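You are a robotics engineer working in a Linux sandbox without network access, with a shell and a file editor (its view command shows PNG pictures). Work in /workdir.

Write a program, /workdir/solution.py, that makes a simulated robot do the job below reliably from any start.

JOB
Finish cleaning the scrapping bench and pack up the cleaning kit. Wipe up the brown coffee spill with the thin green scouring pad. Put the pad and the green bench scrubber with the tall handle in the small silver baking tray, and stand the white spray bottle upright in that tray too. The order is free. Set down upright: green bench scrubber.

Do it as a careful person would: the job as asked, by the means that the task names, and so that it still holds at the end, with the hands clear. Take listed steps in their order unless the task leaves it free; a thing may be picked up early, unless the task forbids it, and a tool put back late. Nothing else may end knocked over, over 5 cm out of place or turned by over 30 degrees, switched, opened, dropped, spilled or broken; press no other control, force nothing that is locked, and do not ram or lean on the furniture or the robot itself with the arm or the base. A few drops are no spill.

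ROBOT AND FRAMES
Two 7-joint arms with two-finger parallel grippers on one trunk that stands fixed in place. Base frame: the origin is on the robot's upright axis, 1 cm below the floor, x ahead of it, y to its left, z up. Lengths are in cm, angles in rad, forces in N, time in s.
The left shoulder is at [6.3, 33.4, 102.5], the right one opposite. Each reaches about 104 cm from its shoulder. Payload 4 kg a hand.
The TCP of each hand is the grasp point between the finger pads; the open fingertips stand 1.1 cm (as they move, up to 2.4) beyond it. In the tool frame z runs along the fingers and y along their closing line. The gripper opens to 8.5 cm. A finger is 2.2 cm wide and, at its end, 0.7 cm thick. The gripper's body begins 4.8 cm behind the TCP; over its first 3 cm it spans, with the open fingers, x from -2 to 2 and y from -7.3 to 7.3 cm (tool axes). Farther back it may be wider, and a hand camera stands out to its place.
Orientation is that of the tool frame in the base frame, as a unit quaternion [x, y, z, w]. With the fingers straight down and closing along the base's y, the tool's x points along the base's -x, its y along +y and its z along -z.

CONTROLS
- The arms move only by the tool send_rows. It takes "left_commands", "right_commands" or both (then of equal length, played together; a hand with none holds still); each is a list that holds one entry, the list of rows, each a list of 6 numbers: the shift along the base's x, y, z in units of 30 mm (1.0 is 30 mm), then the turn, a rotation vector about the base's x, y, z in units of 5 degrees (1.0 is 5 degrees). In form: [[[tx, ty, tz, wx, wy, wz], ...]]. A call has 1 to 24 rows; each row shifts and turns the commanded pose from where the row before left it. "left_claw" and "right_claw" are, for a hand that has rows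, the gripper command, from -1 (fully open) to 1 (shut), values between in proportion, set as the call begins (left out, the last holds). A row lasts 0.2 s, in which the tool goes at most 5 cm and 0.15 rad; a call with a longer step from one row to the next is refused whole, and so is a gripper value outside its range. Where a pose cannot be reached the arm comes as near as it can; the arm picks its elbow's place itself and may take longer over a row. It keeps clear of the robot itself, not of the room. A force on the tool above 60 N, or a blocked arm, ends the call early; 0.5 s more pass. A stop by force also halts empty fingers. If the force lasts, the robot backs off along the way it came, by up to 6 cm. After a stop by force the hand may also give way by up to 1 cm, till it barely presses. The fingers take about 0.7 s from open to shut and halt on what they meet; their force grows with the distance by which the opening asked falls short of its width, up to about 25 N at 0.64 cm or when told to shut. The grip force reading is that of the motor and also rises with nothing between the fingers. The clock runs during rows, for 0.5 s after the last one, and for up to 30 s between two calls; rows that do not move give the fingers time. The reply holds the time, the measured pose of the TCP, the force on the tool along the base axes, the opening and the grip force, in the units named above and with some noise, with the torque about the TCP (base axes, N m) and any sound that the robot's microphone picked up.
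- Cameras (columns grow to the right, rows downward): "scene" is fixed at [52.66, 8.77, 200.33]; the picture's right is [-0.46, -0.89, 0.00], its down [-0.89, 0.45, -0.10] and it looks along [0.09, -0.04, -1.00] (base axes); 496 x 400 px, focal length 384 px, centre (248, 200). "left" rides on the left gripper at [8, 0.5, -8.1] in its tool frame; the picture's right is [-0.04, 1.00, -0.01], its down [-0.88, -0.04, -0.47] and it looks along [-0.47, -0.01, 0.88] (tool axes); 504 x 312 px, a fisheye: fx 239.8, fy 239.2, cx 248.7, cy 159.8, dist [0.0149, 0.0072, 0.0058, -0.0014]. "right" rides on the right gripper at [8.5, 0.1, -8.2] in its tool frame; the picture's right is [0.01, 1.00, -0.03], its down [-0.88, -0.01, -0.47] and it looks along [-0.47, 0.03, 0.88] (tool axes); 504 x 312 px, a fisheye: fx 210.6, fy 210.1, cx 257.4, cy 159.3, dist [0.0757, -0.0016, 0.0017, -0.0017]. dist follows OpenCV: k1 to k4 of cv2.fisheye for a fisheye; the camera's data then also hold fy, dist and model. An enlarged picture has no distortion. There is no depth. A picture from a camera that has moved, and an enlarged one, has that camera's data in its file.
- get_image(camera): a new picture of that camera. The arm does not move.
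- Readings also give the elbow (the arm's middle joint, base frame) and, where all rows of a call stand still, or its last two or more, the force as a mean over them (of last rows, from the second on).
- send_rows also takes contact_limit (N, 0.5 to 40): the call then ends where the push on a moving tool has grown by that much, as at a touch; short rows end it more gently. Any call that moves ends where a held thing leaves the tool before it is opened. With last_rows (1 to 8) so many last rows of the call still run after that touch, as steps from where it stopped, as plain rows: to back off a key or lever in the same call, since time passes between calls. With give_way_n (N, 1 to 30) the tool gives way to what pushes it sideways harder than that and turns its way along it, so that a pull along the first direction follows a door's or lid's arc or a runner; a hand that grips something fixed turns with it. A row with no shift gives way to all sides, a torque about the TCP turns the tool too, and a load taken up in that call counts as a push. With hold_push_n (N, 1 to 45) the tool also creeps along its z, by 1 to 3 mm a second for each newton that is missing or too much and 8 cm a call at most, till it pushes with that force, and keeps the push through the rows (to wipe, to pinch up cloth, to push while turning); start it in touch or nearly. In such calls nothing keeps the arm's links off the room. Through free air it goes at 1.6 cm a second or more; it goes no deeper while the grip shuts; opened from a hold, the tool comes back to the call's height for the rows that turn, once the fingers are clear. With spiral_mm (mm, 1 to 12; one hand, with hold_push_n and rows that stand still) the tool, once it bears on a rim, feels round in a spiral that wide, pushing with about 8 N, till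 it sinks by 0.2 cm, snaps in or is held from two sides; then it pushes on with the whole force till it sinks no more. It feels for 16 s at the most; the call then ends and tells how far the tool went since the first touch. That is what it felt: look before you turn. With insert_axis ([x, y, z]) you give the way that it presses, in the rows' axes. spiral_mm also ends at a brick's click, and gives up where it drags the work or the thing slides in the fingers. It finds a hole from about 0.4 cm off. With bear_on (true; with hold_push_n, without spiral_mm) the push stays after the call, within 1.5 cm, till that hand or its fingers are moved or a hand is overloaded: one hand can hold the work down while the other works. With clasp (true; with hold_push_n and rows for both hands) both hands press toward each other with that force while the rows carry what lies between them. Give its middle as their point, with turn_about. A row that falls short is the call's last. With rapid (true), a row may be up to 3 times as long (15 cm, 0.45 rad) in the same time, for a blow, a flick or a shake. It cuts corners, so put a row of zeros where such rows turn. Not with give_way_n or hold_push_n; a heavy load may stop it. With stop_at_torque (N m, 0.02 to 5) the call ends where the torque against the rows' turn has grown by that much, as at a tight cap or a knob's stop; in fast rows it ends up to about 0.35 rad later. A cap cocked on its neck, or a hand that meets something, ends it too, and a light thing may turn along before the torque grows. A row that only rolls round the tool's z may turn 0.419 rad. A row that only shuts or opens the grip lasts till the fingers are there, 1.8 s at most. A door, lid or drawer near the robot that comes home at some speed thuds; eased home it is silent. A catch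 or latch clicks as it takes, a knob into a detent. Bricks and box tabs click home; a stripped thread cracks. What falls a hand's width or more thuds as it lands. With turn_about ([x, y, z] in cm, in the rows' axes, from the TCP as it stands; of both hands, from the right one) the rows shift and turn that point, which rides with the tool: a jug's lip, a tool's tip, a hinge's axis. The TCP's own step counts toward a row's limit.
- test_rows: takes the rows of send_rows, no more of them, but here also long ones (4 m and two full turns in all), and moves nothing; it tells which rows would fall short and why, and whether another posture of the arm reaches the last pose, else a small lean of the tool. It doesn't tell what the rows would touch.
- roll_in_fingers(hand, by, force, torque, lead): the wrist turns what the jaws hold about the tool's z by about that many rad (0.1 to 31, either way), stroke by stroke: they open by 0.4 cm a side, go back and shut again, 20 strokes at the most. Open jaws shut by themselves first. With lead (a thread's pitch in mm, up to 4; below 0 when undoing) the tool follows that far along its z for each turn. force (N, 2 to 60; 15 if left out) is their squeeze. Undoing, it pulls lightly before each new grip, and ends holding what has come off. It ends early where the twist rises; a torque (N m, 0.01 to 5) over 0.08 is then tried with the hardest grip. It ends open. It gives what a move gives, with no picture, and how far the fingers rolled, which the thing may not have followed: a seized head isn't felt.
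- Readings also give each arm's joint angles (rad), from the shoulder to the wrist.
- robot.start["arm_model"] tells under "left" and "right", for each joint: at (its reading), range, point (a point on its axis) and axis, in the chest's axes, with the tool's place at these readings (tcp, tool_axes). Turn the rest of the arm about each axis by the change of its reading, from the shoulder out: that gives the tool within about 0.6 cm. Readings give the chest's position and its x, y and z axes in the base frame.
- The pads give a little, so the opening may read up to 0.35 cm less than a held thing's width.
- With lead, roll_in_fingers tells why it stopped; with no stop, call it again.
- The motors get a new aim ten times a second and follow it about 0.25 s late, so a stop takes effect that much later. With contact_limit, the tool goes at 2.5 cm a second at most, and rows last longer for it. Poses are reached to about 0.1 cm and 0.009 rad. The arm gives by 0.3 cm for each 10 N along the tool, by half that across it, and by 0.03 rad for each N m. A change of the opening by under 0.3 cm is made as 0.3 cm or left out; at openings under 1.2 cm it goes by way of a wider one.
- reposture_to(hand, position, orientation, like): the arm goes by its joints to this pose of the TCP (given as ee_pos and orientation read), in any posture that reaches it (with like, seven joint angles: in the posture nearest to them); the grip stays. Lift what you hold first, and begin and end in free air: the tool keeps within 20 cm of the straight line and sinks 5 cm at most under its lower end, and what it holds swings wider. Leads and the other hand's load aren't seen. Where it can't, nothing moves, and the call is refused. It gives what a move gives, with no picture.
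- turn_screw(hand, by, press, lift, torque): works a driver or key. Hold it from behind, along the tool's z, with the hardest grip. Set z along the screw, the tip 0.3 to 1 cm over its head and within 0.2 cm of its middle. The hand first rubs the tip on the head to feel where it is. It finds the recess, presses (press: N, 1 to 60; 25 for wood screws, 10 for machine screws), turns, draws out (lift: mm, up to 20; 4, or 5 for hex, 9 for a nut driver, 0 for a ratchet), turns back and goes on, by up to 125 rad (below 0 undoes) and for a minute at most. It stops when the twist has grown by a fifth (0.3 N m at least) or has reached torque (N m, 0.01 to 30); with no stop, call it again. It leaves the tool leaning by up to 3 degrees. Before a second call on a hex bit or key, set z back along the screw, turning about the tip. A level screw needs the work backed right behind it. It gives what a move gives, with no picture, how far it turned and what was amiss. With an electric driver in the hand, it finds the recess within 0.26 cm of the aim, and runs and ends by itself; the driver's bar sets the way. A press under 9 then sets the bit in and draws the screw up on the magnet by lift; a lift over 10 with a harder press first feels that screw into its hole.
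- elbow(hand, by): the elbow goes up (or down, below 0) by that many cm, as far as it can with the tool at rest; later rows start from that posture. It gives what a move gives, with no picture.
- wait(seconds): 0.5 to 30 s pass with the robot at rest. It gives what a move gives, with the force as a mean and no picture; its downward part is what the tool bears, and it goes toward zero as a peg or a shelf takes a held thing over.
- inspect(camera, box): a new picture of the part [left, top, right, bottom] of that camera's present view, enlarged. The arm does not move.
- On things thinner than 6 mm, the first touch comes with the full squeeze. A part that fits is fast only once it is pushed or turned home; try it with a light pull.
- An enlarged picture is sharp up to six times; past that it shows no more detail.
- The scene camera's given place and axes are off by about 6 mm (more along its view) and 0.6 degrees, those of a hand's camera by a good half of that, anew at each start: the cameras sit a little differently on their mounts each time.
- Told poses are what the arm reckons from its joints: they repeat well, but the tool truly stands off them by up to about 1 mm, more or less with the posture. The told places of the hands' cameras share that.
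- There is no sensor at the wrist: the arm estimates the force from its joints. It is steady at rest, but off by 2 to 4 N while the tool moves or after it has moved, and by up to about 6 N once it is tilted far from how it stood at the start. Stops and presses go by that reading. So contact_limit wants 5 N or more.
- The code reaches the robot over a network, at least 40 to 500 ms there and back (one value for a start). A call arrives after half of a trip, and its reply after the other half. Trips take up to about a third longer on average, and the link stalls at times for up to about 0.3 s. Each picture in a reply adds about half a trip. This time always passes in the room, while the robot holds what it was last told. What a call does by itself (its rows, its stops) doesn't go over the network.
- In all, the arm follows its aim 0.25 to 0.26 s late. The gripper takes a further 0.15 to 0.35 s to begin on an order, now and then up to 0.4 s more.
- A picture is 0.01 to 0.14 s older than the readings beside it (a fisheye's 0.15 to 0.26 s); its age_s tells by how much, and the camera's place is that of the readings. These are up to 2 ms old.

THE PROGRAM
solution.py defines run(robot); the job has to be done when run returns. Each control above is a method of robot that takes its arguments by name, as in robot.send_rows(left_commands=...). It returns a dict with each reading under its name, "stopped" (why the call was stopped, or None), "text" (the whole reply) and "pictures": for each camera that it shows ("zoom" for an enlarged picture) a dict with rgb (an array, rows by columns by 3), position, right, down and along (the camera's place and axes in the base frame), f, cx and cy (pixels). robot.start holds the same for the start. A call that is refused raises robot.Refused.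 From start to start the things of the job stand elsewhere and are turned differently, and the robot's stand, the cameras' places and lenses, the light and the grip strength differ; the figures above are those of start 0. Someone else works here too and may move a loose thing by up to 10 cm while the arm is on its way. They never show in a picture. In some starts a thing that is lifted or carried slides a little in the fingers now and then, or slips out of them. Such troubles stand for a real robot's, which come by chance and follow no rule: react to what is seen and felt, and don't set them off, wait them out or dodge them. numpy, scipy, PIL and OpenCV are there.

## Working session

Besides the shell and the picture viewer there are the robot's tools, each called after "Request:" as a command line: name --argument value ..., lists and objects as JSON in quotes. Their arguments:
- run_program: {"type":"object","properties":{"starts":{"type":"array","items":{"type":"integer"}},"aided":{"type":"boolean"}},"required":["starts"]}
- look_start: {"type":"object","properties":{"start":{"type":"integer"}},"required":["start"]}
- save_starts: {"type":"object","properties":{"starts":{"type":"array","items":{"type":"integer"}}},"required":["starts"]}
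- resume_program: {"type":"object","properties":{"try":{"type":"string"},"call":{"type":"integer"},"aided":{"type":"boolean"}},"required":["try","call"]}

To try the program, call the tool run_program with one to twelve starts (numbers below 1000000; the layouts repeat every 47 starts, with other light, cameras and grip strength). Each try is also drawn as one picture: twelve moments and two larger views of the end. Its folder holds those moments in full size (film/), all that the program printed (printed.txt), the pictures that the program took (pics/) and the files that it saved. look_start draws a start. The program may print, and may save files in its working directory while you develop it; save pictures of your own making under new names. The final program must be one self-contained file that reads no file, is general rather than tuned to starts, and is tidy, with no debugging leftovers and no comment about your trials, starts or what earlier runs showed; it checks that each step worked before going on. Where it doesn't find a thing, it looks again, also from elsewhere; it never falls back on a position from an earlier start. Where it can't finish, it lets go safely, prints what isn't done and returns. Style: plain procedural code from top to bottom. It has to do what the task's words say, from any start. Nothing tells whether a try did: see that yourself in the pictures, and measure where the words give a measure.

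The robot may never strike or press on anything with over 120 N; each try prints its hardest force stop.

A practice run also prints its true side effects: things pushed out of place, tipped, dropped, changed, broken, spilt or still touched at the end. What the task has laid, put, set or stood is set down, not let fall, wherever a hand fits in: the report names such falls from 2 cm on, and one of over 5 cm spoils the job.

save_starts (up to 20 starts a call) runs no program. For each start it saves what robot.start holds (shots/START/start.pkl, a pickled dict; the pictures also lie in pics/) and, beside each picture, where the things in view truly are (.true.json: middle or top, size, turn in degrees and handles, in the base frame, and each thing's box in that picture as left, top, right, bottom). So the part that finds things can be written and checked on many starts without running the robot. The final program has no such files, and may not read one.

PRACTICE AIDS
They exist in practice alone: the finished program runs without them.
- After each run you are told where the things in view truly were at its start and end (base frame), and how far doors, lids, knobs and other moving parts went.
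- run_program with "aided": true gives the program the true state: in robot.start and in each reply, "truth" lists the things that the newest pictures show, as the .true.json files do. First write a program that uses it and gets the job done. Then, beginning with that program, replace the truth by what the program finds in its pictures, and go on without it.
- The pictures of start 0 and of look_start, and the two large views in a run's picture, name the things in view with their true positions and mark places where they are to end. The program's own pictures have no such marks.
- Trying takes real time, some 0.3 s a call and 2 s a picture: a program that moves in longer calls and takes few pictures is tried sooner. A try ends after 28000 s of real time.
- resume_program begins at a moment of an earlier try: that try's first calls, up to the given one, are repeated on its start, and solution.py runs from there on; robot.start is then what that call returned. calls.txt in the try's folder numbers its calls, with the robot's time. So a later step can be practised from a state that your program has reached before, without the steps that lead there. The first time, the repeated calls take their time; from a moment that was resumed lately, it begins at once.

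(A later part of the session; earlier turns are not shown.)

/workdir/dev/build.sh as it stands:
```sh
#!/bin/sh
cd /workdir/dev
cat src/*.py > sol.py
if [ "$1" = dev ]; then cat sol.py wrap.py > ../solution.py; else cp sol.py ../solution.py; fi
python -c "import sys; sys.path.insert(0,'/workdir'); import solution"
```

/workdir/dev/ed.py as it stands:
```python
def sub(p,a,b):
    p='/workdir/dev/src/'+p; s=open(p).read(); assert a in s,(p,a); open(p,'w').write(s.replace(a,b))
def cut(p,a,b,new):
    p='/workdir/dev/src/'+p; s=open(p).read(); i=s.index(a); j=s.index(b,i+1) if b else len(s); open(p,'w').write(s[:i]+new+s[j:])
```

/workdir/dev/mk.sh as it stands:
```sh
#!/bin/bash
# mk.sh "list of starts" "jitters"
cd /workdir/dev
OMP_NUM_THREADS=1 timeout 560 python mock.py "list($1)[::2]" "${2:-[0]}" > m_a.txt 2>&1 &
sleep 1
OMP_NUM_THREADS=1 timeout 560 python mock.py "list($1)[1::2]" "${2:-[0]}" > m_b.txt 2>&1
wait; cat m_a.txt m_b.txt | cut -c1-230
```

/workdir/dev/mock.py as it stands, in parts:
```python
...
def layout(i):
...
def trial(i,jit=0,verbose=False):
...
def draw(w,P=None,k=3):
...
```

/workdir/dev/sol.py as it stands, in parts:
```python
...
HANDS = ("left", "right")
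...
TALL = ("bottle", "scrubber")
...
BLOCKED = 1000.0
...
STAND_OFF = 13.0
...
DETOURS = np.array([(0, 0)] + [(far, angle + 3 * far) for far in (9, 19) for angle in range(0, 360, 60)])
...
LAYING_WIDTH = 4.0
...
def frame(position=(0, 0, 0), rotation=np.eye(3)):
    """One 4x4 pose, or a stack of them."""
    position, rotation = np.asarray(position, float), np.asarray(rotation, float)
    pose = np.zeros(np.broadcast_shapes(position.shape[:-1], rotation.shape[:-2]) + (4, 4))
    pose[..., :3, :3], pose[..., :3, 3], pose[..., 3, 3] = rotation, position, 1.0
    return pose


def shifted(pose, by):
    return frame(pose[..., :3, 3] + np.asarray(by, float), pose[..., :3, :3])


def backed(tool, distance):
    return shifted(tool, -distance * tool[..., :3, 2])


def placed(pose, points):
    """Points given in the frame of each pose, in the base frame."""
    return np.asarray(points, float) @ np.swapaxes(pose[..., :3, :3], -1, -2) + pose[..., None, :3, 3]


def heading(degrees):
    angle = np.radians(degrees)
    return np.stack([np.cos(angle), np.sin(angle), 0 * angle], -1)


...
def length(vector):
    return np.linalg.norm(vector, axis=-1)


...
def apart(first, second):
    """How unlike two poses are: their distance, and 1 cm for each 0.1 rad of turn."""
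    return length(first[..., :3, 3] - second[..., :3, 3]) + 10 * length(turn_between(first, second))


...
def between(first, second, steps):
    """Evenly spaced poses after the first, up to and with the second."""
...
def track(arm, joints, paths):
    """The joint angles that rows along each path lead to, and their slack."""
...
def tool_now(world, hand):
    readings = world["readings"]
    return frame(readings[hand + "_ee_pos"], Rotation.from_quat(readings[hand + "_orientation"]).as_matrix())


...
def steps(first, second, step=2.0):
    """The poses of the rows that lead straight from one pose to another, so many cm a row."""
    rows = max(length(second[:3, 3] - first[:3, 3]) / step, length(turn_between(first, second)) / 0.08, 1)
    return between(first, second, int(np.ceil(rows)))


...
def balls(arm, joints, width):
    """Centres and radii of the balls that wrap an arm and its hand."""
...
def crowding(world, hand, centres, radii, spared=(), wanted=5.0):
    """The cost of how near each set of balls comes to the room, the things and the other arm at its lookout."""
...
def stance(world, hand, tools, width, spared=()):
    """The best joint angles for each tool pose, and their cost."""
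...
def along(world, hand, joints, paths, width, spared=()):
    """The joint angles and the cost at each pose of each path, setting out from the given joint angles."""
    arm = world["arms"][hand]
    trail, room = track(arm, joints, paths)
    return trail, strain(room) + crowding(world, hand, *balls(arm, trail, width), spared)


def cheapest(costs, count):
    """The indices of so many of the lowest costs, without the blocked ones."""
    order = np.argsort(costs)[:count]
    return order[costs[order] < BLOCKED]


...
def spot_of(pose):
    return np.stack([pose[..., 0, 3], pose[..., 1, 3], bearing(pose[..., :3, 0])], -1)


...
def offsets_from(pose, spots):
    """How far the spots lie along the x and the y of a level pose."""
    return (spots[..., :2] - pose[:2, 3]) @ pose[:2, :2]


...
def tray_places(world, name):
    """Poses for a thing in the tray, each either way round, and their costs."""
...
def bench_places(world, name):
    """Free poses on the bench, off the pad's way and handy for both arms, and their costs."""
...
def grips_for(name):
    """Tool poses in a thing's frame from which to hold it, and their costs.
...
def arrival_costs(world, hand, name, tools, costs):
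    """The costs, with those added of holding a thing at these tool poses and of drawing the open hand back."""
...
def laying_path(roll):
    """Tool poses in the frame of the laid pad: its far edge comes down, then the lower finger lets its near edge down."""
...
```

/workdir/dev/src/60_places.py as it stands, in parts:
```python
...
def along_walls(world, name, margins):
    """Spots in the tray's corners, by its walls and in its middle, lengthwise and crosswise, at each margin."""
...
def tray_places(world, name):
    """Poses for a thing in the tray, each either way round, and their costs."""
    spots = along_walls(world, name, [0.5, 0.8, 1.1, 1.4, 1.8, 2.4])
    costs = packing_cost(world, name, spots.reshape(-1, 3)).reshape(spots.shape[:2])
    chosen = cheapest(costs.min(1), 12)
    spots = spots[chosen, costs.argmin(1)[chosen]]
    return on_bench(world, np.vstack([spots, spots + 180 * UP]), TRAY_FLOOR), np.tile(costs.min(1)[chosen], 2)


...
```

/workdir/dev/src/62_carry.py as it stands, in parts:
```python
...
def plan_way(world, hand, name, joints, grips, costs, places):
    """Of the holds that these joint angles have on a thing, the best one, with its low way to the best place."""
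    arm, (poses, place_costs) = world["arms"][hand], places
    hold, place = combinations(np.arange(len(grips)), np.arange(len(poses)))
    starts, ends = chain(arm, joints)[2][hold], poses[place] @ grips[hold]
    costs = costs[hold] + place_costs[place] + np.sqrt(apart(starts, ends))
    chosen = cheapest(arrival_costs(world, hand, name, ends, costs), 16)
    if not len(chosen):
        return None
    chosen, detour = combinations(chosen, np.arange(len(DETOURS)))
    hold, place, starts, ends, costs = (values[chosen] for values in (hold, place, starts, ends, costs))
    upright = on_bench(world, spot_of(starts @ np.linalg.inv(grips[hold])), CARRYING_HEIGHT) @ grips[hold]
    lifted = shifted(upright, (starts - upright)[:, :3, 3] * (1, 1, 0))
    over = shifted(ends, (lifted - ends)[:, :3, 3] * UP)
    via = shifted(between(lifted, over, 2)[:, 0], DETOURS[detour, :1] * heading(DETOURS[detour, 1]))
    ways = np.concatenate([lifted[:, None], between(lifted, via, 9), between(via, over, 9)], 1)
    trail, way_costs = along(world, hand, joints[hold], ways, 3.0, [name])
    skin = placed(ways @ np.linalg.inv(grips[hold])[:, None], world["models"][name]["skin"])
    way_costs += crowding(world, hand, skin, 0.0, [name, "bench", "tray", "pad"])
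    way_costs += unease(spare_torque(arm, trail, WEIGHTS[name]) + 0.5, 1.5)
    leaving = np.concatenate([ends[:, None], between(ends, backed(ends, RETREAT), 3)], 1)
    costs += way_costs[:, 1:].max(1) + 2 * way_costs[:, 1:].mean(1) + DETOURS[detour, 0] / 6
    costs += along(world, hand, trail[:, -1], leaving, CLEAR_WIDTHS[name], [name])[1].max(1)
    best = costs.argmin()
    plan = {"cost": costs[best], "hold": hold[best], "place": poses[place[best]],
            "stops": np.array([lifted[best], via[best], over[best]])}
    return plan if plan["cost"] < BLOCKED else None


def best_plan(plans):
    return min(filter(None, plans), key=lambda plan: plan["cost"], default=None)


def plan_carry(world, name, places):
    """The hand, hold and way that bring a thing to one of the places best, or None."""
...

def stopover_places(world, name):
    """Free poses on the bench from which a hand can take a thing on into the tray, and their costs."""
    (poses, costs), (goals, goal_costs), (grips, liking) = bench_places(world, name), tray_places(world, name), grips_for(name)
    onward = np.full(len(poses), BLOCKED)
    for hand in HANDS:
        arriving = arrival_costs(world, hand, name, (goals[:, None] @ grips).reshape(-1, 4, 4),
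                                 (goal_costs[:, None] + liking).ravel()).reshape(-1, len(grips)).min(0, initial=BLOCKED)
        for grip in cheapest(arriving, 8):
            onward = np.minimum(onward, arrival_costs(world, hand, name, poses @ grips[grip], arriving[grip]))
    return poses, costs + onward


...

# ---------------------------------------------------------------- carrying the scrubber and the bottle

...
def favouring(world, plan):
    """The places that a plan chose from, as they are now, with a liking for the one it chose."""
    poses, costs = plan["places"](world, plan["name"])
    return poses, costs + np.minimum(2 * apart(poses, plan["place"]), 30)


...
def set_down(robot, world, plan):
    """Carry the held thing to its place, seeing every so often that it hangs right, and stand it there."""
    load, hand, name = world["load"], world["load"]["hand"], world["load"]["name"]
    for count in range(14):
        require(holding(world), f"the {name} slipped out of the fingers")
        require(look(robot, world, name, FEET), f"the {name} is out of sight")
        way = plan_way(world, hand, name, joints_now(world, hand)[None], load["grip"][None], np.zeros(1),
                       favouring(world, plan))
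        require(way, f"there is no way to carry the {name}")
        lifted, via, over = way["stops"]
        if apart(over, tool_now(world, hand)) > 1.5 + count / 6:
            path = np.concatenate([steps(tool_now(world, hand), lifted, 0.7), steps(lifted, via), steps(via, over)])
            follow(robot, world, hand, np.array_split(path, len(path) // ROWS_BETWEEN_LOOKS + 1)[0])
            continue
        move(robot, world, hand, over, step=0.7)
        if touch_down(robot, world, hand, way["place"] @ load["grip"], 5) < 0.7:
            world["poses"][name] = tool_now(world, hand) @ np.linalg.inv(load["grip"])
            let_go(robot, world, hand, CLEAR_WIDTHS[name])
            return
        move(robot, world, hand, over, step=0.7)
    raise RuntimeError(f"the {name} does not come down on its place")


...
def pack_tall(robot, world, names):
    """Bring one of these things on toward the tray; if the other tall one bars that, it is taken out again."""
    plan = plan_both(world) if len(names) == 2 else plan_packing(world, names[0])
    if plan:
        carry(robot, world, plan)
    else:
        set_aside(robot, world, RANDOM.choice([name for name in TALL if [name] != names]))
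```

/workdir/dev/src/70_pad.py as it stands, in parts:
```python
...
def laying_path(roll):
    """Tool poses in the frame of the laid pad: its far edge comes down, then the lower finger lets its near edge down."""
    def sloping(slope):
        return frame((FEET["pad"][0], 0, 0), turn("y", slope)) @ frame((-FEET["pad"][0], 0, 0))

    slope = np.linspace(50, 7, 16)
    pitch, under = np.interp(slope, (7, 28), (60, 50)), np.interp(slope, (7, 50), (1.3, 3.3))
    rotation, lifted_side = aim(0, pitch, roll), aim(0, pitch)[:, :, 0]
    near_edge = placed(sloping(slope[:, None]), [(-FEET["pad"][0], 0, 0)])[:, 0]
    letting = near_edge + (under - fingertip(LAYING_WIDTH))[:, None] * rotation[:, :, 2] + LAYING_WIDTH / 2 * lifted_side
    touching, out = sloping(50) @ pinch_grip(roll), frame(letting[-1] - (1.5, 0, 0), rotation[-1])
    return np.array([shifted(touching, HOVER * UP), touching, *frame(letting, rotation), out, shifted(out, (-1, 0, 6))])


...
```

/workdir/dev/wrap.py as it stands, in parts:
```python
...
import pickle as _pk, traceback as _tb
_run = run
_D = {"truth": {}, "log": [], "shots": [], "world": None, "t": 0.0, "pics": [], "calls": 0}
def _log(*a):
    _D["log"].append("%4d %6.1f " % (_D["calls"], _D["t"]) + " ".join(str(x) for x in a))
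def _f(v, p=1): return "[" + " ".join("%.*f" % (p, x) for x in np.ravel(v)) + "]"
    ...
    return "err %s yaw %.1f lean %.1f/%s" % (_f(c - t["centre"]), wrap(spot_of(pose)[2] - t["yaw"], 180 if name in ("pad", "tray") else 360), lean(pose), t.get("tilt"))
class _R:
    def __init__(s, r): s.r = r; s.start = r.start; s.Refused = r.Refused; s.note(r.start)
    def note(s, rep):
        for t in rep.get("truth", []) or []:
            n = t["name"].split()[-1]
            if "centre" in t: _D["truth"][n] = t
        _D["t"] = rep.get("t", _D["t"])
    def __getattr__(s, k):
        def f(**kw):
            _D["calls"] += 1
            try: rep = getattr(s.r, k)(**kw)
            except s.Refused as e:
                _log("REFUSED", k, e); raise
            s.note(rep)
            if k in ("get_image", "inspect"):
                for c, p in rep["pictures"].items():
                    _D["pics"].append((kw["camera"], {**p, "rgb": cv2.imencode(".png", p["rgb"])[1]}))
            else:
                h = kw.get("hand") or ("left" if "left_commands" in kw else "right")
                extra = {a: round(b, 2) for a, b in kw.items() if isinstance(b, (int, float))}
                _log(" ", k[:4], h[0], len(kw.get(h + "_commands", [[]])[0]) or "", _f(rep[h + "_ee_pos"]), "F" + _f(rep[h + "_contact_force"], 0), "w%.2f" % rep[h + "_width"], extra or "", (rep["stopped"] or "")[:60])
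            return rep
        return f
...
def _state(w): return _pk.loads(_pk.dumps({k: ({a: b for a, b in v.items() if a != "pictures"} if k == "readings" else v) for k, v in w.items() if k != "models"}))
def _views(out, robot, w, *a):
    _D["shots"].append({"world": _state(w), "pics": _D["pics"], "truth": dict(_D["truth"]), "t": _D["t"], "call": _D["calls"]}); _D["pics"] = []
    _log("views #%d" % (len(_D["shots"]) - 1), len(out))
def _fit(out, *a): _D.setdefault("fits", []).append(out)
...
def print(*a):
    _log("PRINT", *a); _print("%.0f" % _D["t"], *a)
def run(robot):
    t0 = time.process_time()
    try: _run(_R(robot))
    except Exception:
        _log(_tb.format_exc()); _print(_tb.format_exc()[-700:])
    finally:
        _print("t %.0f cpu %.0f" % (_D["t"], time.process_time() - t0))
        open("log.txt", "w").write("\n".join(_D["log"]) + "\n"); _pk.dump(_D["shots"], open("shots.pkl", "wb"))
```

```bash
cd /workdir/dev; cat mock.py; cat ed.py; cat t6.py; cat rr.py; nproc; free -g; ls ../runs
```

```text
"""Kinematic stand-in for the robot with true poses in place of the cameras."""
import sys,glob,time,pickle,traceback
open('/workdir/dev/sol.py','w').write(''.join(open(f).read() for f in sorted(glob.glob('/workdir/dev/src/*.py'))))
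import sol as S, util as U, numpy as np
from sol import *
np.set_printoptions(suppress=True,precision=1,linewidth=200)
MODELS={n:build_model(p) for n,p in PARTS.items()}; S.build_model=lambda p:next(MODELS[n] for n in PARTS if PARTS[n] is p)
HANDLE_HOLD=HANDLE_TOP-5.2*HANDLE_AXIS
def layout(i):
    try: L=pickle.load(open('layouts.pkl','rb'))
    except Exception: L={}
    if i not in L:
        s,T=U.shot(i); w=first_world(s); w['setup'][18]=z=T['tray']['foot_top_z'][0]
        for n in FEET: T[n].setdefault('foot_top_z',[z,0]); w['poses'][n]=on_bench(w,spot_of(U.truepose(T,n)))
        v=[make_view(w,c,s['pictures'][c]) for c in CAMERAS]; locate_bench(w,v); sp=find_spill(w,v[:1])
        if sp is None or len(sp)<20: sp=find_spill(w,v)
        L[i]=(w['poses'],sp,z); pickle.dump(L,open('layouts.pkl','wb'))
    return L[i]
class Robot:
    class Refused(Exception): pass
    def __init__(s,i,jit=0):
        s.start,_=U.shot(i); s.r={k:v for k,v in s.start.items() if k!='pictures'}; s.r['stopped']=None
        P,s.spill,s.z=layout(i); s.P=dict(P); s.arms={h:read_arm(s.start,h) for h in HANDS}; s.held=None; s.log=[]; s.pics=0; s.worst={}
        if jit:
            g=np.random.default_rng(jit*100+i)
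            for n in PARTS:
                for _ in range(99):
                    sp=spot_of(s.P[n])+g.uniform(3,10)*heading(g.uniform(0,360))+g.uniform(-180,180)*UP; d=offsets_from(P['bench'],sp)[0]
                    if min(foot_gap(n,sp,o,spot_of(s.P[o])) for o in FEET if o!=n)>2 and 10<d<58-extent(n,sp,spot_of(P['bench'])[2]) and length((s.spill-sp)[:,:2]).min()>10 and min(length((sp-a['shoulder'])[:2]) for a in s.arms.values())<97:
                        s.P[n]=frame([*sp[:2],s.z],turn('z',sp[2])); break
    def put(s,h,q):
        old=frame(s.r[h+'_ee_pos'],Rotation.from_quat(s.r[h+'_orientation']).as_matrix()); T=chain(s.arms[h],q)[2]; w=min(s.r[h+'_width'],8.5)
        s.r.update({h+'_joint angles':q,h+'_ee_pos':T[:3,3],h+'_orientation':Rotation.from_matrix(T[:3,:3]).as_quat()})
        if s.held and s.held[0]==h: s.P[s.held[1]]=T@s.held[2]
        elif s.onpad(old,w) and s.onpad(T,w):
            a=spot_of(s.P['pad']); b=spot_of(T@np.linalg.inv(old)@s.P['pad']); d=b-a; d[2]=wrap(d[2]); b=a+d*(.93,.93,.75 if w>6 else .5)
            s.P['pad']=frame([*b[:2],s.P['pad'][2,3]],turn('z',b[2])); s.spill=s.spill[(np.abs(offsets_from(s.P['pad'],s.spill))>(7,4.5)).any(1)]; s.dragged=getattr(s,'dragged',0)+length(d[:2])
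            g=min(foot_gap('pad',b,o,spot_of(s.P[o])) for o in FEET if o!='pad'); s.worst['slide']=min(s.worst.get('slide',9),g)
        c,r=balls(s.arms[h],q,w)
        if s.held and s.held[0]==h and s.held[1] in TALL and s.P[s.held[1]][2,3]>s.z+1.5: s.worst['tq']=min(s.worst.get('tq',9),1+spare_torque(s.arms[h],q,WEIGHTS[s.held[1]]))
        if s.held and s.held[0]==h: k=placed(s.P[s.held[1]],MODELS[s.held[1]]['points'][::5]); c=np.vstack([c,k]); r=np.r_[r,np.zeros(len(k))]
        for n in TALL:
            if (s.held and s.held[1]==n) or length(np.cross(placed(s.P[n],[HANDLE_HOLD if n=='scrubber' else (0,0,18.3)])[0]-T[:3,3],T[:3,2]))<2: continue
            l=placed(np.linalg.inv(s.P[n]),c); g=min((length(np.maximum(np.maximum(lo-l,l-hi),0))-r).min() for lo,hi in np.array(BOXES[n])); s.worst[n[:3]]=min(s.worst.get(n[:3],9),g)
    def onpad(s,T,w):
        m,ins=fingers_on_pad(s.P['pad'],T[None],w); return T[2,2]<-.4 and ins[0]>-.3 and m[0,2]<s.P['pad'][2,3]+1.0
    def send_rows(s,contact_limit=None,**kw):
        h='left' if 'left_commands' in kw else 'right'; s.r=dict(s.r,stopped=None); s.r['t']+=.7
        T=frame(s.r[h+'_ee_pos'],Rotation.from_quat(s.r[h+'_orientation']).as_matrix())
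        if h+'_claw' in kw:
            w=(1-kw[h+'_claw'])*4.25; s.r['t']+=.8
            if w<.1:
                for n,p,ww in (('pad',(6.5,0,.45),.47),('pad',(-6.5,0,.45),.47),('scrubber',HANDLE_HOLD,2.2),('bottle',(0,0,18.3),3)):
                    if length(placed(s.P[n],[p])[0]-T[:3,3])<2.2: s.held=(h,n,np.linalg.inv(T)@s.P[n]); w=ww; g=np.linalg.inv(s.held[2]); s.log.append(f'{n[:3]}:{h[0]}'+('%d'%abs(bearing(g[:3,2])) if n=='bottle' else ''))
            elif s.held and s.held[0]==h:
                n=s.held[1]; s.held=None; sp=spot_of(s.P[n])
                if n=='pad': e=np.sign(-s.P[n][2,0]); sp[:2]=(placed(s.P[n],[(7.5*e,0,0)])[0]-7.5*e*heading(sp[2]))[:2]
                s.P[n]=frame([*sp[:2],s.z+.35*over_tray({'poses':s.P},s.P[n])],turn('z',sp[2]))
            s.r[h+'_width']=w
        for row in np.array(kw[h+'_commands'][0]):
            if length(row[:3])*3>5 or np.radians(length(row[3:])*5)>.15: raise s.Refused('long row')
            T=frame(T[:3,3]+3*row[:3],Rotation.from_rotvec(np.radians(5*row[3:])).as_matrix()@T[:3,:3]); s.r['t']+=.2
            q,miss=settle(s.arms[h],np.array(s.r[h+'_joint angles']),T,3)
            if miss>.3 or (q<s.arms[h]['range'][:,0]).any() or (q>s.arms[h]['range'][:,1]).any(): s.worst['LIMIT']=0
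            s.put(h,q)
            if contact_limit and row[2]<0 and (s.onpad(T,s.r[h+'_width']) if not s.held else s.held[1]!='pad' and s.P[s.held[1]][2,3]<s.z+.35): s.r['stopped']='force'; break
        return s.r
    def reposture_to(s,hand,position,orientation,like):
        s.r=dict(s.r,stopped=None); q=np.array(s.r[hand+'_joint angles']); d=np.abs(like-q).max(); s.r['t']+=.8+2.9*d
        for j in np.linspace(q,like,int(d*25)+2): s.put(hand,j)
        return s.r
def trial(i,jit=0,verbose=False):
    R=Robot(i,jit); S.RANDOM=np.random.default_rng(0); keep={k:getattr(S,k) for k in ('locate_bench','find_spill','brownness')}
    def tv(robot,world,cameras=CAMERAS): R.pics+=len(cameras); world['setup'][18]=R.z; R.w=world; return []
    def loc(w,n,v):
        if w['load'].get('name')==n: return ll(w,v)
        w['poses'][n]=R.P[n]; return True
    def ll(w,v): l=w['load']; w['poses'][l['name']]=tool_now(w,l['hand'])@np.linalg.inv(l['grip']); return True
    S.take_views=tv; S.locate=loc; S.locate_load=ll; S.locate_bench=lambda w,v:w['poses'].update(bench=R.P['bench']); S.find_spill=lambda w,v:R.spill; S.close_up=lambda *a:[]
    S.brownness=lambda w,v,c:(np.array([len(R.spill) and length(R.spill-x).min()<.1 for x in c],float),np.ones(len(c),bool))
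    S.print=lambda *a:(R.log.append(' '.join(map(str,a))[:4 if a[0][:4]=='Done' else 60]),verbose and traceback.print_exc())
    t=time.process_time()
    try: S.run(R)
    except Exception: traceback.print_exc()
    for k,v in keep.items(): setattr(S,k,v)
    w={'poses':R.P}; gap=min([wall_gaps(w,n,spot_of(R.P[n])).min() for n in PARTS]+[foot_gap(a,spot_of(R.P[a]),b,spot_of(R.P[b])) for a in PARTS for b in PARTS if a<b])
    print(f"{i}/{jit} t{R.r['t']:.0f} cpu{time.process_time()-t:.0f} pics{R.pics} drag{getattr(R,'dragged',0):.0f} gap{gap:.1f}",' '.join(f'{k}{v:.1f}' for k,v in R.worst.items() if v<1.2),'|',' '.join(R.log[:9]),flush=True)
    return R
if __name__=='__main__':
    for jit in eval(sys.argv[2]) if len(sys.argv)>2 else [0]:
        for i in eval(sys.argv[1]): trial(i,jit,len(sys.argv)>3)
def draw(w,P=None,k=3):
    P=P or w['poses']; im=np.full((int(125*k),int(190*k),3),255,np.uint8); px=lambda p:np.round(np.stack([(75-p[...,1])*k,(120-p[...,0])*k],-1)).astype(np.int32)
    for n in P:
        for lo,hi in BOXES[n]: cv2.polylines(im,[px(placed(P[n],[(lo[0],lo[1],0),(hi[0],lo[1],0),(hi[0],hi[1],0),(lo[0],hi[1],0)]))],True,{'pad':(0,120,0),'scrubber':(0,200,150),'bottle':(200,100,0)}.get(n,(90,90,90)))
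    for h in HANDS:
        for c,r in zip(*balls_now(w,h)): cv2.circle(im,tuple(int(x) for x in px(c)),int(r*k),(200,200,255))
        cv2.circle(im,tuple(int(x) for x in px(w['arms'][h]['shoulder'])),80*k,(0,0,255))
    return im
def sub(p,a,b):
    p='/workdir/dev/src/'+p; s=open(p).read(); assert a in s,(p,a); open(p,'w').write(s.replace(a,b))
def cut(p,a,b,new):
    p='/workdir/dev/src/'+p; s=open(p).read(); i=s.index(a); j=s.index(b,i+1) if b else len(s); open(p,'w').write(s[:i]+new+s[j:])
from mock import *
S.ROUNDS=8
ims=[]
for i in (12,14,4,10):
    R=trial(i); w=R.w; ims.append(draw(w))
    if i==12:
        pl=tray_places(w,'pad'); print(spot_of(pl[0]),pl[1])
        for h in HANDS:
            for roll in (90,-90): print(h,roll,[int(plan_laying(w,h,roll,(pl[0][j:j+1],pl[1][j:j+1]))['cost']) for j in range(len(pl[0]))])
cv2.imwrite('/tmp/v.png',np.vstack([np.hstack(ims[:2]),np.hstack(ims[2:])]))
"""Helpers to replay perception on a run's logged views."""
import pickle,glob,cv2,numpy as np
open('/workdir/dev/sol.py','w').write(''.join(open(f).read() for f in sorted(glob.glob('/workdir/dev/src/*.py'))))
import sol as S
from sol import *
from mont import mont
np.set_printoptions(suppress=True,precision=2,linewidth=200)
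MODELS={n:build_model(p) for n,p in PARTS.items()}
def shots(run): return pickle.load(open(glob.glob(f'/workdir/runs/{run}/shots.pkl')[0],'rb'))
def pics(sh): return [(c,{**p,'rgb':cv2.imdecode(p['rgb'],1)}) for c,p in sh['pics']]
def restore(sh):
    w=pickle.loads(pickle.dumps(sh['world'])); w['models']=MODELS
    return w,[make_view(w,c,p) for c,p in pics(sh)]
def show(shs,out='/tmp/v.png',h=312):
    rows=[np.hstack([cv2.resize(p['rgb'][:,:,::-1],(int(p['rgb'].shape[1]*h/p['rgb'].shape[0]),h)) for c,p in pics(sh)]) for sh in shs]
    W=max(r.shape[1] for r in rows); cv2.imwrite(out,np.vstack([np.pad(r,((0,0),(0,W-r.shape[1]),(0,0))) for r in rows]))
import util as U
def overlay(w,views,name,pose,colour='white',size=260):
    out=[]
    for v in views:
        eye=eye_of(v,w['setup']); p={**v['lens'],'position':eye[:3,3],'right':eye[:3,0],'down':eye[:3,1],'along':eye[:3,2]}
        pts,nrm,miss,sharp=outline_misses(w,name,pose,v,eye,.4); uv=U.project(p,placed(pose,MODELS[name]['points'])); c=np.clip((uv.min(0)+uv.max(0))/2,0,500); r=min(np.ptp(uv,axis=0).max()*.65,170); k=size/2/r
        M=np.array([[k,0,size/2-k*(c[0]-.5)],[0,k,size/2-k*(c[1]-.5)]]); a=cv2.warpAffine(p['rgb'][:,:,::-1],M,(size,size),flags=cv2.INTER_CUBIC); b=cv2.cvtColor((cv2.warpAffine(v['maps'][colour].astype(np.float32),M,(size,size)).clip(0,1)*255).astype(np.uint8),cv2.COLOR_GRAY2BGR)
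        ag=sharp/(1+(miss/.24)**2)
        for q,g in zip(U.project(p,pts) if len(pts) else [],ag): cv2.circle(b,tuple(int(x) for x in (q-c)*k+size/2),1,(0,int(255*g),int(255*(1-g))),-1)
        cv2.putText(b,'%.2f %d'%(ag.sum()/max(len(ag),1),len(ag)),(3,14),0,.5,(0,255,255)); out+=[a,b]
    return np.hstack(out+[out[0]*0]*(6-len(out)))
def survey_world(i):
    d,s,T=U.survey(i); keep=S.build_model; S.build_model=lambda p:None; w=first_world(s); S.build_model=keep; w['models']=MODELS; w['readings']=d['readings']
    return w,[make_view(w,c,d['pics'][c]) for c in CAMERAS],T
def tpose(T,n):
    T[n].setdefault('foot_top_z',[T[n]['centre'][2]-{'pad':.45,'tray':1,'scrubber':10.3,'bottle':13.5}[n],0]); return U.truepose(T,n)
def perr(T,n,p):
    tp=tpose(T,n); return np.array([*(p-tp)[:2,3],wrap(spot_of(p)[2]-spot_of(tp)[2],180 if n in('pad','tray') else 360)])
2
               total        used        free      shared  buff/cache   available
Mem:               3           0           3           0           0           3
Swap:              0           0           0
003_start0
004_start4
005_start4
006_start4
007_start4
008_start4
009_start4
010_start4
011_start4
012_start4
013_start0
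013_start1
013_start10
013_start12
013_start14
013_start16
013_start19
013_start21
013_start28
013_start3
013_start8
013_start9
014_start0
014_start2
014_start3
014_start5
```

View /tmp/v2.png

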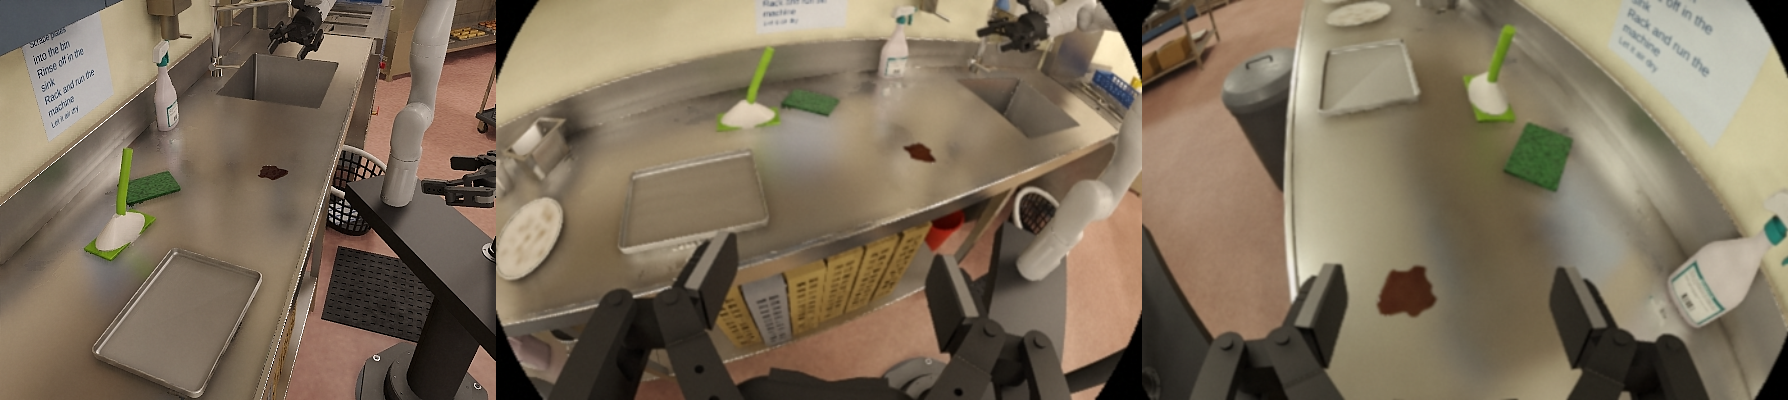

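```bash
cd /workdir/dev; python - <<'E'
s=open('wrap.py').read()
s=s.replace('''            _D["calls"] += 1
''','''            _D["calls"] += 1
            if _D["t"] > _LIMIT: raise KeyboardInterrupt("time abort")
''')
s=s.replace('''_log("REFUSED", k, e); raise''','''_log("REFUSED", k, e, _f(kw.get("like", []), 2), _f(_D.get(kw.get("hand"), []), 2)); raise''')
s=s.replace('''_run = run
''','''_run = run; _LIMIT = 620
''')
s=s.replace('''(rep["stopped"] or "")[:60])''','''(rep["stopped"] or "")[:60], _inhand(rep))
                _D[h] = rep[h + "_joint angles"]''')
s=s.replace('''class _R:''','''def _inhand(rep):
    w = _D["world"]
    if not w or not w["load"]: return ""
    t, h = _D["truth"].get(w["load"]["name"]), w["load"]["hand"]
    if not t: return ""
    T = tool_now({"readings": rep}, h)
    return "in%s z%.1f tilt%s" % (_f(placed(np.linalg.inv(T), [t["centre"]])[0]), t["centre"][2] - w["setup"][18], t.get("tilt"))
class _R:''')
s=s.replace('''def _views(out, robot, w, *a):
''','''def _views(out, robot, w, *a):
    _D["world"] = w
''')
s=s.replace("    except Exception:\n        _log(_tb","    except BaseException:\n        _log(_tb")
s=s.replace("_tb.format_exc()[-700:]","_tb.format_exc()[-400:]")
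open('wrap.py','w').write(s)
E
cat > t6.py <<'E'
from mock import *
S.ROUNDS=7
R=trial(12); w=R.w
for h in HANDS: print(h,w['arms'][h]['shoulder'],w['arms'][h]['bones'])
for n in w['poses']: print(n,spot_of(w['poses'][n]))
pl=tray_places(w,'pad'); print(np.c_[spot_of(pl[0]),pl[1]][:12])
cv2.imwrite('/tmp/v.png',draw(w))
for i in range(30):
    P=layout(i)[0]; print(i,[int(length((P['tray'][:3,3]-w['arms'][h]['shoulder'])[:2])) for h in HANDS],end='; ')
E
python t6.py
```

```text
12/0 t109 cpu4 pics23 drag67 gap-60.9  | Trouble: there is no place to slide the pad to Trouble: there is no place to slide the pad to Trouble: there is no place to slide the pad to Not done: the pad does not stand in the tray Not done: the bottle does not stand in the tray Not done: the scrubber does not stand in the tray
left [  6.   33.5 102.5] [42.1 31.4 30.9]
right [  6.  -33.5 102.5] [42.1 31.4 31. ]
robot [0. 0. 0.]
pad [  52.2  -37.2 -179.8]
scrubber [ 93.1 -25.1  42. ]
bottle [ 69.9 -76.7  56. ]
bench [ 42.7 -18.1 -38. ]
tray [  85.2    3.9 -133. ]
[[  79.6    3.1 -133.    10.2]
 [  91.2    5.2 -133.    10.2]
 [  84.3   -2.1 -133.    10.2]
 [  86.1    9.9 -133.    10.2]
 [  79.4   -2.3  -43.    18.5]
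 [  91.    10.1  -43.    18.5]
 [  91.3    9.8  -43.    18.5]
 [  79.1   -2.   -43.    18.5]
 [  79.7   -2.6  -43.    18.5]
 [  90.7   10.4  -43.    18.5]
 [  79.6    3.1   47.    10.2]
 [  91.2    5.2   47.    10.2]]
0 [56, 81]; 1 [52, 89]; 2 [56, 83]; 3 [85, 57]; 4 [60, 82]; 5 [56, 68]; 6 [51, 78]; 7 [60, 79]; 8 [58, 73]; 9 [55, 80]; 10 [57, 83]; 11 [61, 75]; 12 [84, 87]; 13 [61, 82]; 14 [57, 71]; 15 [85, 58]; 16 [83, 48]; 17 [59, 83]; 18 [45, 83]; 19 [53, 79]; 20 [57, 86]; 21 [61, 73]; 22 [59, 81]; 23 [80, 60]; 24 [46, 78]; 25 [56, 83]; 26 [56, 86]; 27 [58, 81]; 28 [53, 77]; 29 [53, 76]; 
```

View /tmp/v.png

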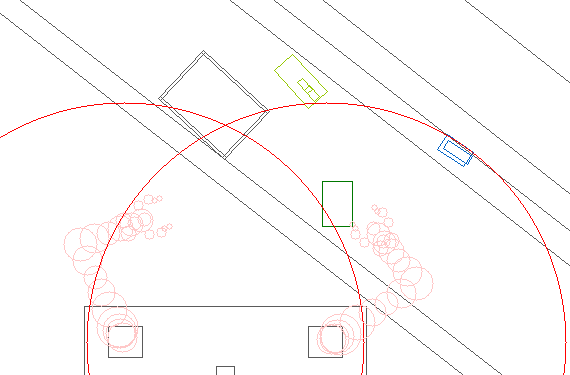

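```bash
cd /workdir/dev; cat > t6.py <<'E'
from mock import *
S.ROUNDS=6
R=trial(12); w=R.w
poses,c=tray_places(w,'pad')
for h in HANDS:
  for roll in (90,-90):
    paths=poses[:,None]@laying_path(roll)[[0,1,7,12,17,18,19]]
    q,c0=stance(w,h,paths[:,0],LAYING_WIDTH,['pad'])
    tr,room=track(w['arms'][h],q,paths); cr=crowding(w,h,*balls(w['arms'][h],tr,LAYING_WIDTH),['pad','bench'])
    span=length(backed(paths,31)[...,:3,3]-w['arms'][h]['shoulder'])
    for j in np.argsort(span.max(1))[:3]: print(h,roll,spot_of(poses[j]),int(c0[j]),span[j].round(),room[j].round(2),cr[j].round())
print(w['arms']['left']['range'])
E
python t6.py
```

```text
12/0 t109 cpu3 pics20 drag67 gap-60.9  | Trouble: there is no place to slide the pad to Trouble: there is no place to slide the pad to Not done: the pad does not stand in the tray Not done: the bottle does not stand in the tray Not done: the scrubber does not stand in the tray
left 90 [ 79.1  -2.  -43. ] 0 [67. 66. 64. 63. 64. 63. 64.] [0.7 0.7 0.7 0.7 0.7 0.7 0.7] [   0.    0.    0.    1. 1145. 2262.    0.]
left 90 [ 79.4  -2.3 -43. ] 0 [68. 66. 64. 63. 64. 63. 64.] [0.7 0.7 0.7 0.7 0.7 0.7 0.7] [   0.    0.    0.    1. 1046. 1859.    0.]
left 90 [ 79.7  -2.6 -43. ] 0 [68. 67. 65. 63. 65. 63. 65.] [0.6 0.7 0.7 0.7 0.7 0.7 0.7] [   0.    0.    0.    1. 1046. 1456.    0.]
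left -90 [ 79.1  -2.  -43. ] 0 [67. 66. 64. 63. 64. 63. 64.] [0.7 0.8 0.9 1.  0.9 1.  0.9] [   0.    0.    0.    1. 1145. 2262.    0.]
left -90 [ 79.4  -2.3 -43. ] 0 [68. 66. 64. 63. 64. 63. 64.] [0.7 0.8 0.9 0.9 0.9 0.9 0.9] [   0.    0.    0.    1. 1046. 1859.    0.]
left -90 [ 79.7  -2.6 -43. ] 0 [68. 67. 65. 63. 65. 63. 65.] [0.6 0.7 0.9 0.9 0.9 0.9 0.9] [   0.    0.    0.    1. 1046. 1456.    0.]
right 90 [79.6  3.1 47. ] 0 [69. 67. 65. 64. 65. 64. 65.] [0.6 0.7 0.8 0.9 0.8 0.9 0.8] [   0.    0.    0.    1. 1144. 2262.    0.]
right 90 [84.3 -2.1 47. ] 0 [72. 70. 68. 67. 68. 67. 68.] [0.3 0.5 0.6 0.7 0.6 0.7 0.6] [   0.    0.    0.    1. 1405. 2867.    0.]
right 90 [86.1  9.9 47. ] 2000 [77. 75. 73. 72. 74. 72. 73.] [-1.  -1.  -1.  -1.  -0.   0.2  0.1] [0. 1. 0. 5. 0. 0. 0.]
right -90 [79.6  3.1 47. ] 0 [69. 67. 65. 64. 65. 64. 65.] [0.6 0.6 0.6 0.6 0.6 0.6 0.6] [   0.    0.    0.    1. 1144. 2262.    0.]
right -90 [84.3 -2.1 47. ] 0 [72. 70. 68. 67. 68. 67. 68.] [0.3 0.5 0.5 0.5 0.6 0.5 0.6] [   0.    0.    0.    1. 1405. 2867.    0.]
right -90 [86.1  9.9 47. ] 2000 [77. 75. 73. 72. 74. 72. 73.] [-1.  -1.  -1.  -1.   0.   0.3  0.1] [0. 0. 1. 1. 0. 0. 0.]
[[-3.1  3.1]
 [-2.2  2.2]
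 [-3.1  3.1]
 [ 0.   2.5]
 [-3.1  3.1]
 [-2.   2. ]
 [-3.1  3.1]]
```

```bash
cd /workdir/dev; python - <<'E'
from ed import *
sub('60_places.py','along_walls(world, name, [0.5, 0.8, 1.1, 1.4, 1.8, 2.4])','along_walls(world, name, [0.5, 0.8, 1.2] if name == "pad" else [0.5, 0.8, 1.1, 1.4, 1.8, 2.4])')
sub('70_pad.py','frame(letting[-1] - (1.5, 0, 0), rotation[-1])','frame(letting[-1] + (-1.5, 0, 0.3), rotation[-1])')
E
cat > t6.py <<'E'
from mock import *
ims=[]
R=trial(12); ims.append(draw(R.w))
S.ROUNDS=8
R=trial(14); w=R.w; ims.append(draw(R.w))
cv2.imwrite('/tmp/v.png',np.hstack(ims))
for n in w['poses']: print(n,spot_of(w['poses'][n]))
name='scrubber'
poses,c=tray_places(w,name); print(np.c_[spot_of(poses),c])
grips,lik=grips_for(name)
for h in HANDS:
    a=arrival_costs(w,h,name,(poses[:,None]@grips).reshape(-1,4,4),(c[:,None]+lik).ravel()).reshape(len(poses),-1)
    tools=w['poses'][name]@grips
    q,c0=stance(w,h,backed(tools,STAND_OFF),5.6); tr,ent=along(w,h,q,between(backed(tools,STAND_OFF),tools,4),5.6,[name])
    for g in cheapest(a.min(0),8): print(h,g,a[:,g].argmin(),int(a[:,g].min()),int(c0[g]),ent[g].round(), (c0+ent.max(1)+lik<(c0+ent.max(1)+lik)[g]).sum())
E
python t6.py
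```

```text
12/0 t583 cpu37 pics239 drag93 gap-29.6  | pad:l bot:r90 scr:r scr:l scr:l scr:l scr:l scr:l scr:l
14/0 t240 cpu14 pics69 drag70 gap-23.0  | pad:l bot:l82 scr:r Not done: the scrubber does not stand in the tray
robot [0. 0. 0.]
pad [55.1  7.8 86. ]
scrubber [ 70.7 -20.2   1.6]
bottle [64.7  6.2 86. ]
bench [46.4 -8.   1.6]
tray [ 59.6  13.1 -94. ]
[[ 60.2  21.5  -4.    0.9]
 [ 60.2  21.5  -4.    0.9]
 [ 60.2  21.5  -4.    0.9]
 [ 60.2  21.5 176.    0.9]
 [ 60.2  21.5 176.    0.9]
 [ 60.2  21.5 176.    0.9]]
left 44 3 0 2000 [1122. 1122. 1123. 1123.] 20
left 40 3 0 2000 [1122. 1123. 1123. 1123.] 19
left 36 3 1 2000 [1122. 1123. 1123. 1123.] 21
left 39 3 1 2000 [1122. 1123. 1123. 1123.] 25
left 57 3 1 2000 [1123. 1123. 6373. 7477.] 65
left 53 3 1 2000 [1123. 1123. 1123. 1123.] 33
left 49 3 1 2000 [1123. 1123. 1123. 1123.] 32
left 32 3 1 2000 [1122. 1123. 1123. 1123.] 23
right 16 0 1 0 [1. 1. 0. 0.] 13
right 17 0 1 0 [0. 0. 0. 0.] 3
right 20 0 1 2 [1. 0. 0. 0.] 23
right 13 0 1 0 [0. 0. 0. 0.] 2
right 55 3 2 2000 [1122. 1123. 6681. 4753.] 85
right 14 0 2 0 [0. 0. 0. 0.] 1
right 8 0 2 0 [0. 0. 0. 0.] 10
right 6 0 2 6 [4. 3. 1. 0.] 33
```

View /tmp/v.png

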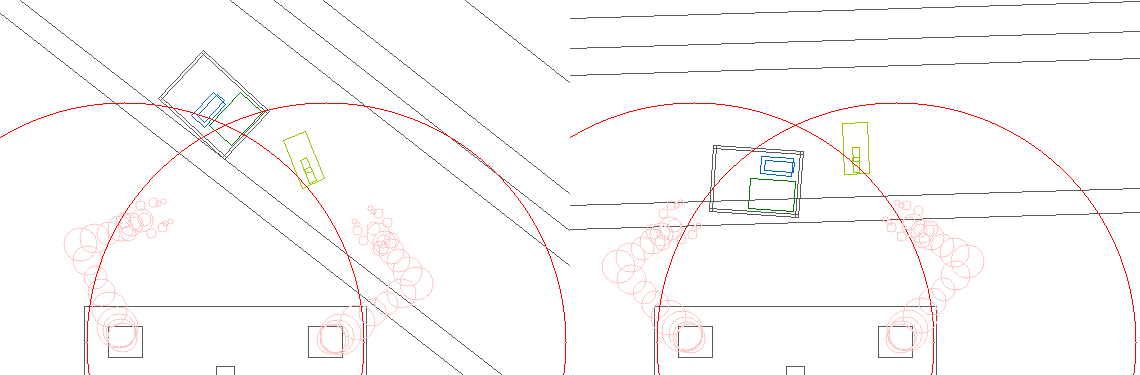

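```bash
cd /workdir/dev; python - <<'E'
from ed import *
cut('62_carry.py','    via = shifted(between(lifted, over, 2)','    trail, way_costs','''    aside = DETOURS[detour, :1] * heading(DETOURS[detour, 1])
    stops = shifted(between(lifted, over, 5)[:, [0, 3, 4]], aside[:, None] * [[1], [1], [0]])
    stops = np.concatenate([lifted[:, None], stops], 1)
    ways = np.concatenate([lifted[:, None], between(stops[:, :-1], stops[:, 1:], 7).reshape(len(stops), -1, 4, 4)], 1)
''')
sub('62_carry.py','''    skin = placed(ways @ np.linalg.inv(grips[hold])[:, None], world["models"][name]["skin"])
    way_costs += crowding(world, hand, skin, 0.0, [name, "bench", "tray", "pad"])
''','''    carried = ways @ np.linalg.inv(grips[hold])[:, None]
    way_costs += crowding(world, hand, placed(carried, world["models"][name]["skin"]), 0, [name, "bench", "tray", "pad"])
    way_costs += np.clip(4 - offsets_from(world["poses"]["bench"], spot_of(carried))[..., 0], 0, 10)
''')
sub('62_carry.py','''    plan = {"cost": costs[best], "hold": hold[best], "place": poses[place[best]],
            "stops": np.array([lifted[best], via[best], over[best]])}
''','''    plan = {"cost": costs[best], "hold": hold[best], "place": poses[place[best]], "stops": stops[best]}
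''')
cut('62_carry.py','def stopover_places','# ---------------------------------------------------------------- carrying the','''def supposing(world, name, pose):
    return {**world, "poses": {**world["poses"], name: pose}}


def stopovers(world, name, goals):
    """Free poses on the bench from which a hand can take a thing on to one of the goals, and their costs."""
    (poses, costs), (grips, liking) = bench_places(world, name), grips_for(name)
    onward = np.full(len(poses), BLOCKED)
    for hand in HANDS:
        arriving = arrival_costs(world, hand, name, (goals[0][:, None] @ grips).reshape(-1, 4, 4),
                                 (goals[1][:, None] + liking).ravel()).reshape(-1, len(grips)).min(0, initial=BLOCKED)
        for grip in cheapest(arriving, 8):
            onward = np.minimum(onward, arrival_costs(world, hand, name, poses @ grips[grip], arriving[grip]))
    return poses, costs + onward


def plan_packing(world, name, goals):
    """The best way to carry a thing to one of the goals, if need be with a stop for taking a new hold; or None."""
    plan = plan_carry(world, name, goals)
    if plan:
        return {**plan, "places": tray_places, "goal": plan["place"]}
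    poses, costs = stopovers(world, name, goals)
    for _ in range(3):
        plan = plan_carry(world, name, (poses, costs))
        if plan is None:
            break
        onward = plan_carry(supposing(world, name, plan["place"]), name, goals)
        if onward:
            return {**plan, "cost": plan["cost"] + onward["cost"], "places": bench_places, "goal": onward["place"]}
        costs = costs + BLOCKED * (apart(poses, plan["place"]) < 12)
    return None


def plan_both(world):
    """The best first carry when both tall things are still to be packed, counting what it leaves for the second."""
    plans = []
    for first, second in (TALL, TALL[::-1]):
        poses, costs = tray_places(world, first)
        for _ in range(4):
            plan = plan_packing(world, first, (poses, costs))
            if plan is None or plans and plan["cost"] + 25 > best_plan(plans)["cost"]:
                break
            costs = costs + BLOCKED * (length((poses - plan["goal"])[:, :3, 3]) < 4)
            later = supposing(world, first, plan["goal"])
            rest = plan_packing(later, second, tray_places(later, second))
            plans.append({**plan, "cost": plan["cost"] + (rest["cost"] if rest else BLOCKED)})
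    return best_plan(plans)


''')
sub('62_carry.py','plan_packing(world, names[0])','plan_packing(world, names[0], tray_places(world, names[0]))')
sub('62_carry.py','np.minimum(2 * apart(poses, plan["place"]), 30)','np.minimum(3 * apart(poses, plan["place"]), 50)')
sub('62_carry.py','''        lifted, via, over = way["stops"]
''','''        stops, over = way["stops"], way["stops"][-1]
''')
sub('62_carry.py','''np.concatenate([steps(tool_now(world, hand), lifted, 0.7), steps(lifted, via), steps(via, over)])''','''np.concatenate([steps(tool_now(world, hand), stops[0], 0.7), *map(steps, stops[:-1], stops[1:])])''')
E
time ./mk.sh "range(30)" "[0]"
```

```text
0/0 t261 cpu8 pics86 drag78 gap1.2  | pad:l bot:r22 scr:r Done
2/0 t280 cpu7 pics80 drag66 gap1.2  | pad:l bot:r179 scr:l Done
4/0 t230 cpu7 pics75 drag73 gap0.5  | pad:l scr:l bot:r97 Done
6/0 t280 cpu7 pics88 drag88 gap1.2  | pad:l scr:l bot:r90 Done
8/0 t264 cpu6 pics75 drag64 gap1.2  | pad:r bot:r172 scr:l Done
10/0 t282 cpu12 pics94 drag61 gap1.2  | pad:l bot:r82 bot:r179 scr:r Done
12/0 t303 cpu11 pics86 drag93 gap0.6  | pad:l scr:r bot:r90 Done
14/0 t257 cpu7 pics78 drag70 gap1.2  | pad:l scr:r bot:l97 Done
16/0 t280 cpu7 pics80 drag75 gap1.2  | pad:r scr:r bot:r172 Done
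18/0 t239 cpu6 pics81 drag68 gap1.2  | pad:l bot:l82 scr:r Done
20/0 t237 cpu5 pics72 drag65 gap1.2  | pad:l bot:l172 scr:l Done
22/0 t255 cpu6 pics72 drag70 gap1.2  | pad:l bot:l112 scr:r Done
24/0 t252 cpu7 pics78 drag72 gap1.2  | pad:l scr:l bot:r127 Done
26/0 t320 cpu10 pics104 drag91 gap1.2  | pad:l bot:r179 bot:l165 scr:l Done
28/0 t288 cpu9 pics83 drag89 gap1.2  | pad:l bot:r22 scr:l Done
1/0 t275 cpu7 pics81 drag75 gap1.2  | pad:l scr:l bot:l97 Done
3/0 t280 cpu8 pics81 drag71 gap1.2  | pad:r bot:r22 scr:r Done
5/0 t268 cpu7 pics80 drag81 gap1.2  | pad:r scr:l bot:r89 Done
7/0 t230 cpu6 pics72 drag63 gap1.2  | pad:l scr:l bot:l127 Done
9/0 t248 cpu6 pics81 drag59 gap1.2  | pad:l bot:l97 scr:r Done
11/0 t279 cpu8 pics77 drag91 gap1.2 bot1.0 | pad:r bot:r22 scr:r Done
13/0 t271 cpu8 pics77 drag74 gap1.2  | pad:l bot:l22 scr:r Done
15/0 t310 cpu11 pics83 drag86 gap1.2  | pad:r scr:r bot:r97 Done
17/0 t262 cpu8 pics78 drag68 gap0.5  | pad:l scr:l bot:r82 Done
19/0 t263 cpu7 pics83 drag77 gap1.2 slide1.0 | pad:l bot:r142 scr:r Done
21/0 t291 cpu7 pics85 drag87 gap1.2 bot0.7 slide0.6 LIMIT0.0 | pad:l bot:r142 scr:l Done
23/0 t276 cpu7 pics80 drag79 gap1.2  | pad:r bot:r119 scr:r Done
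25/0 t275 cpu6 pics82 drag90 gap1.2  | pad:l bot:r82 scr:l Done
27/0 t288 cpu7 pics82 drag90 gap1.2  | pad:l scr:l bot:l97 Done
29/0 t229 cpu7 pics74 drag68 gap1.2  | pad:l scr:l bot:l105 Done
real	1m55.473s
user	3m40.335s
sys	0m4.690s
```

```bash
cd /workdir/dev; ./build.sh dev
```

```text
(no output)
```

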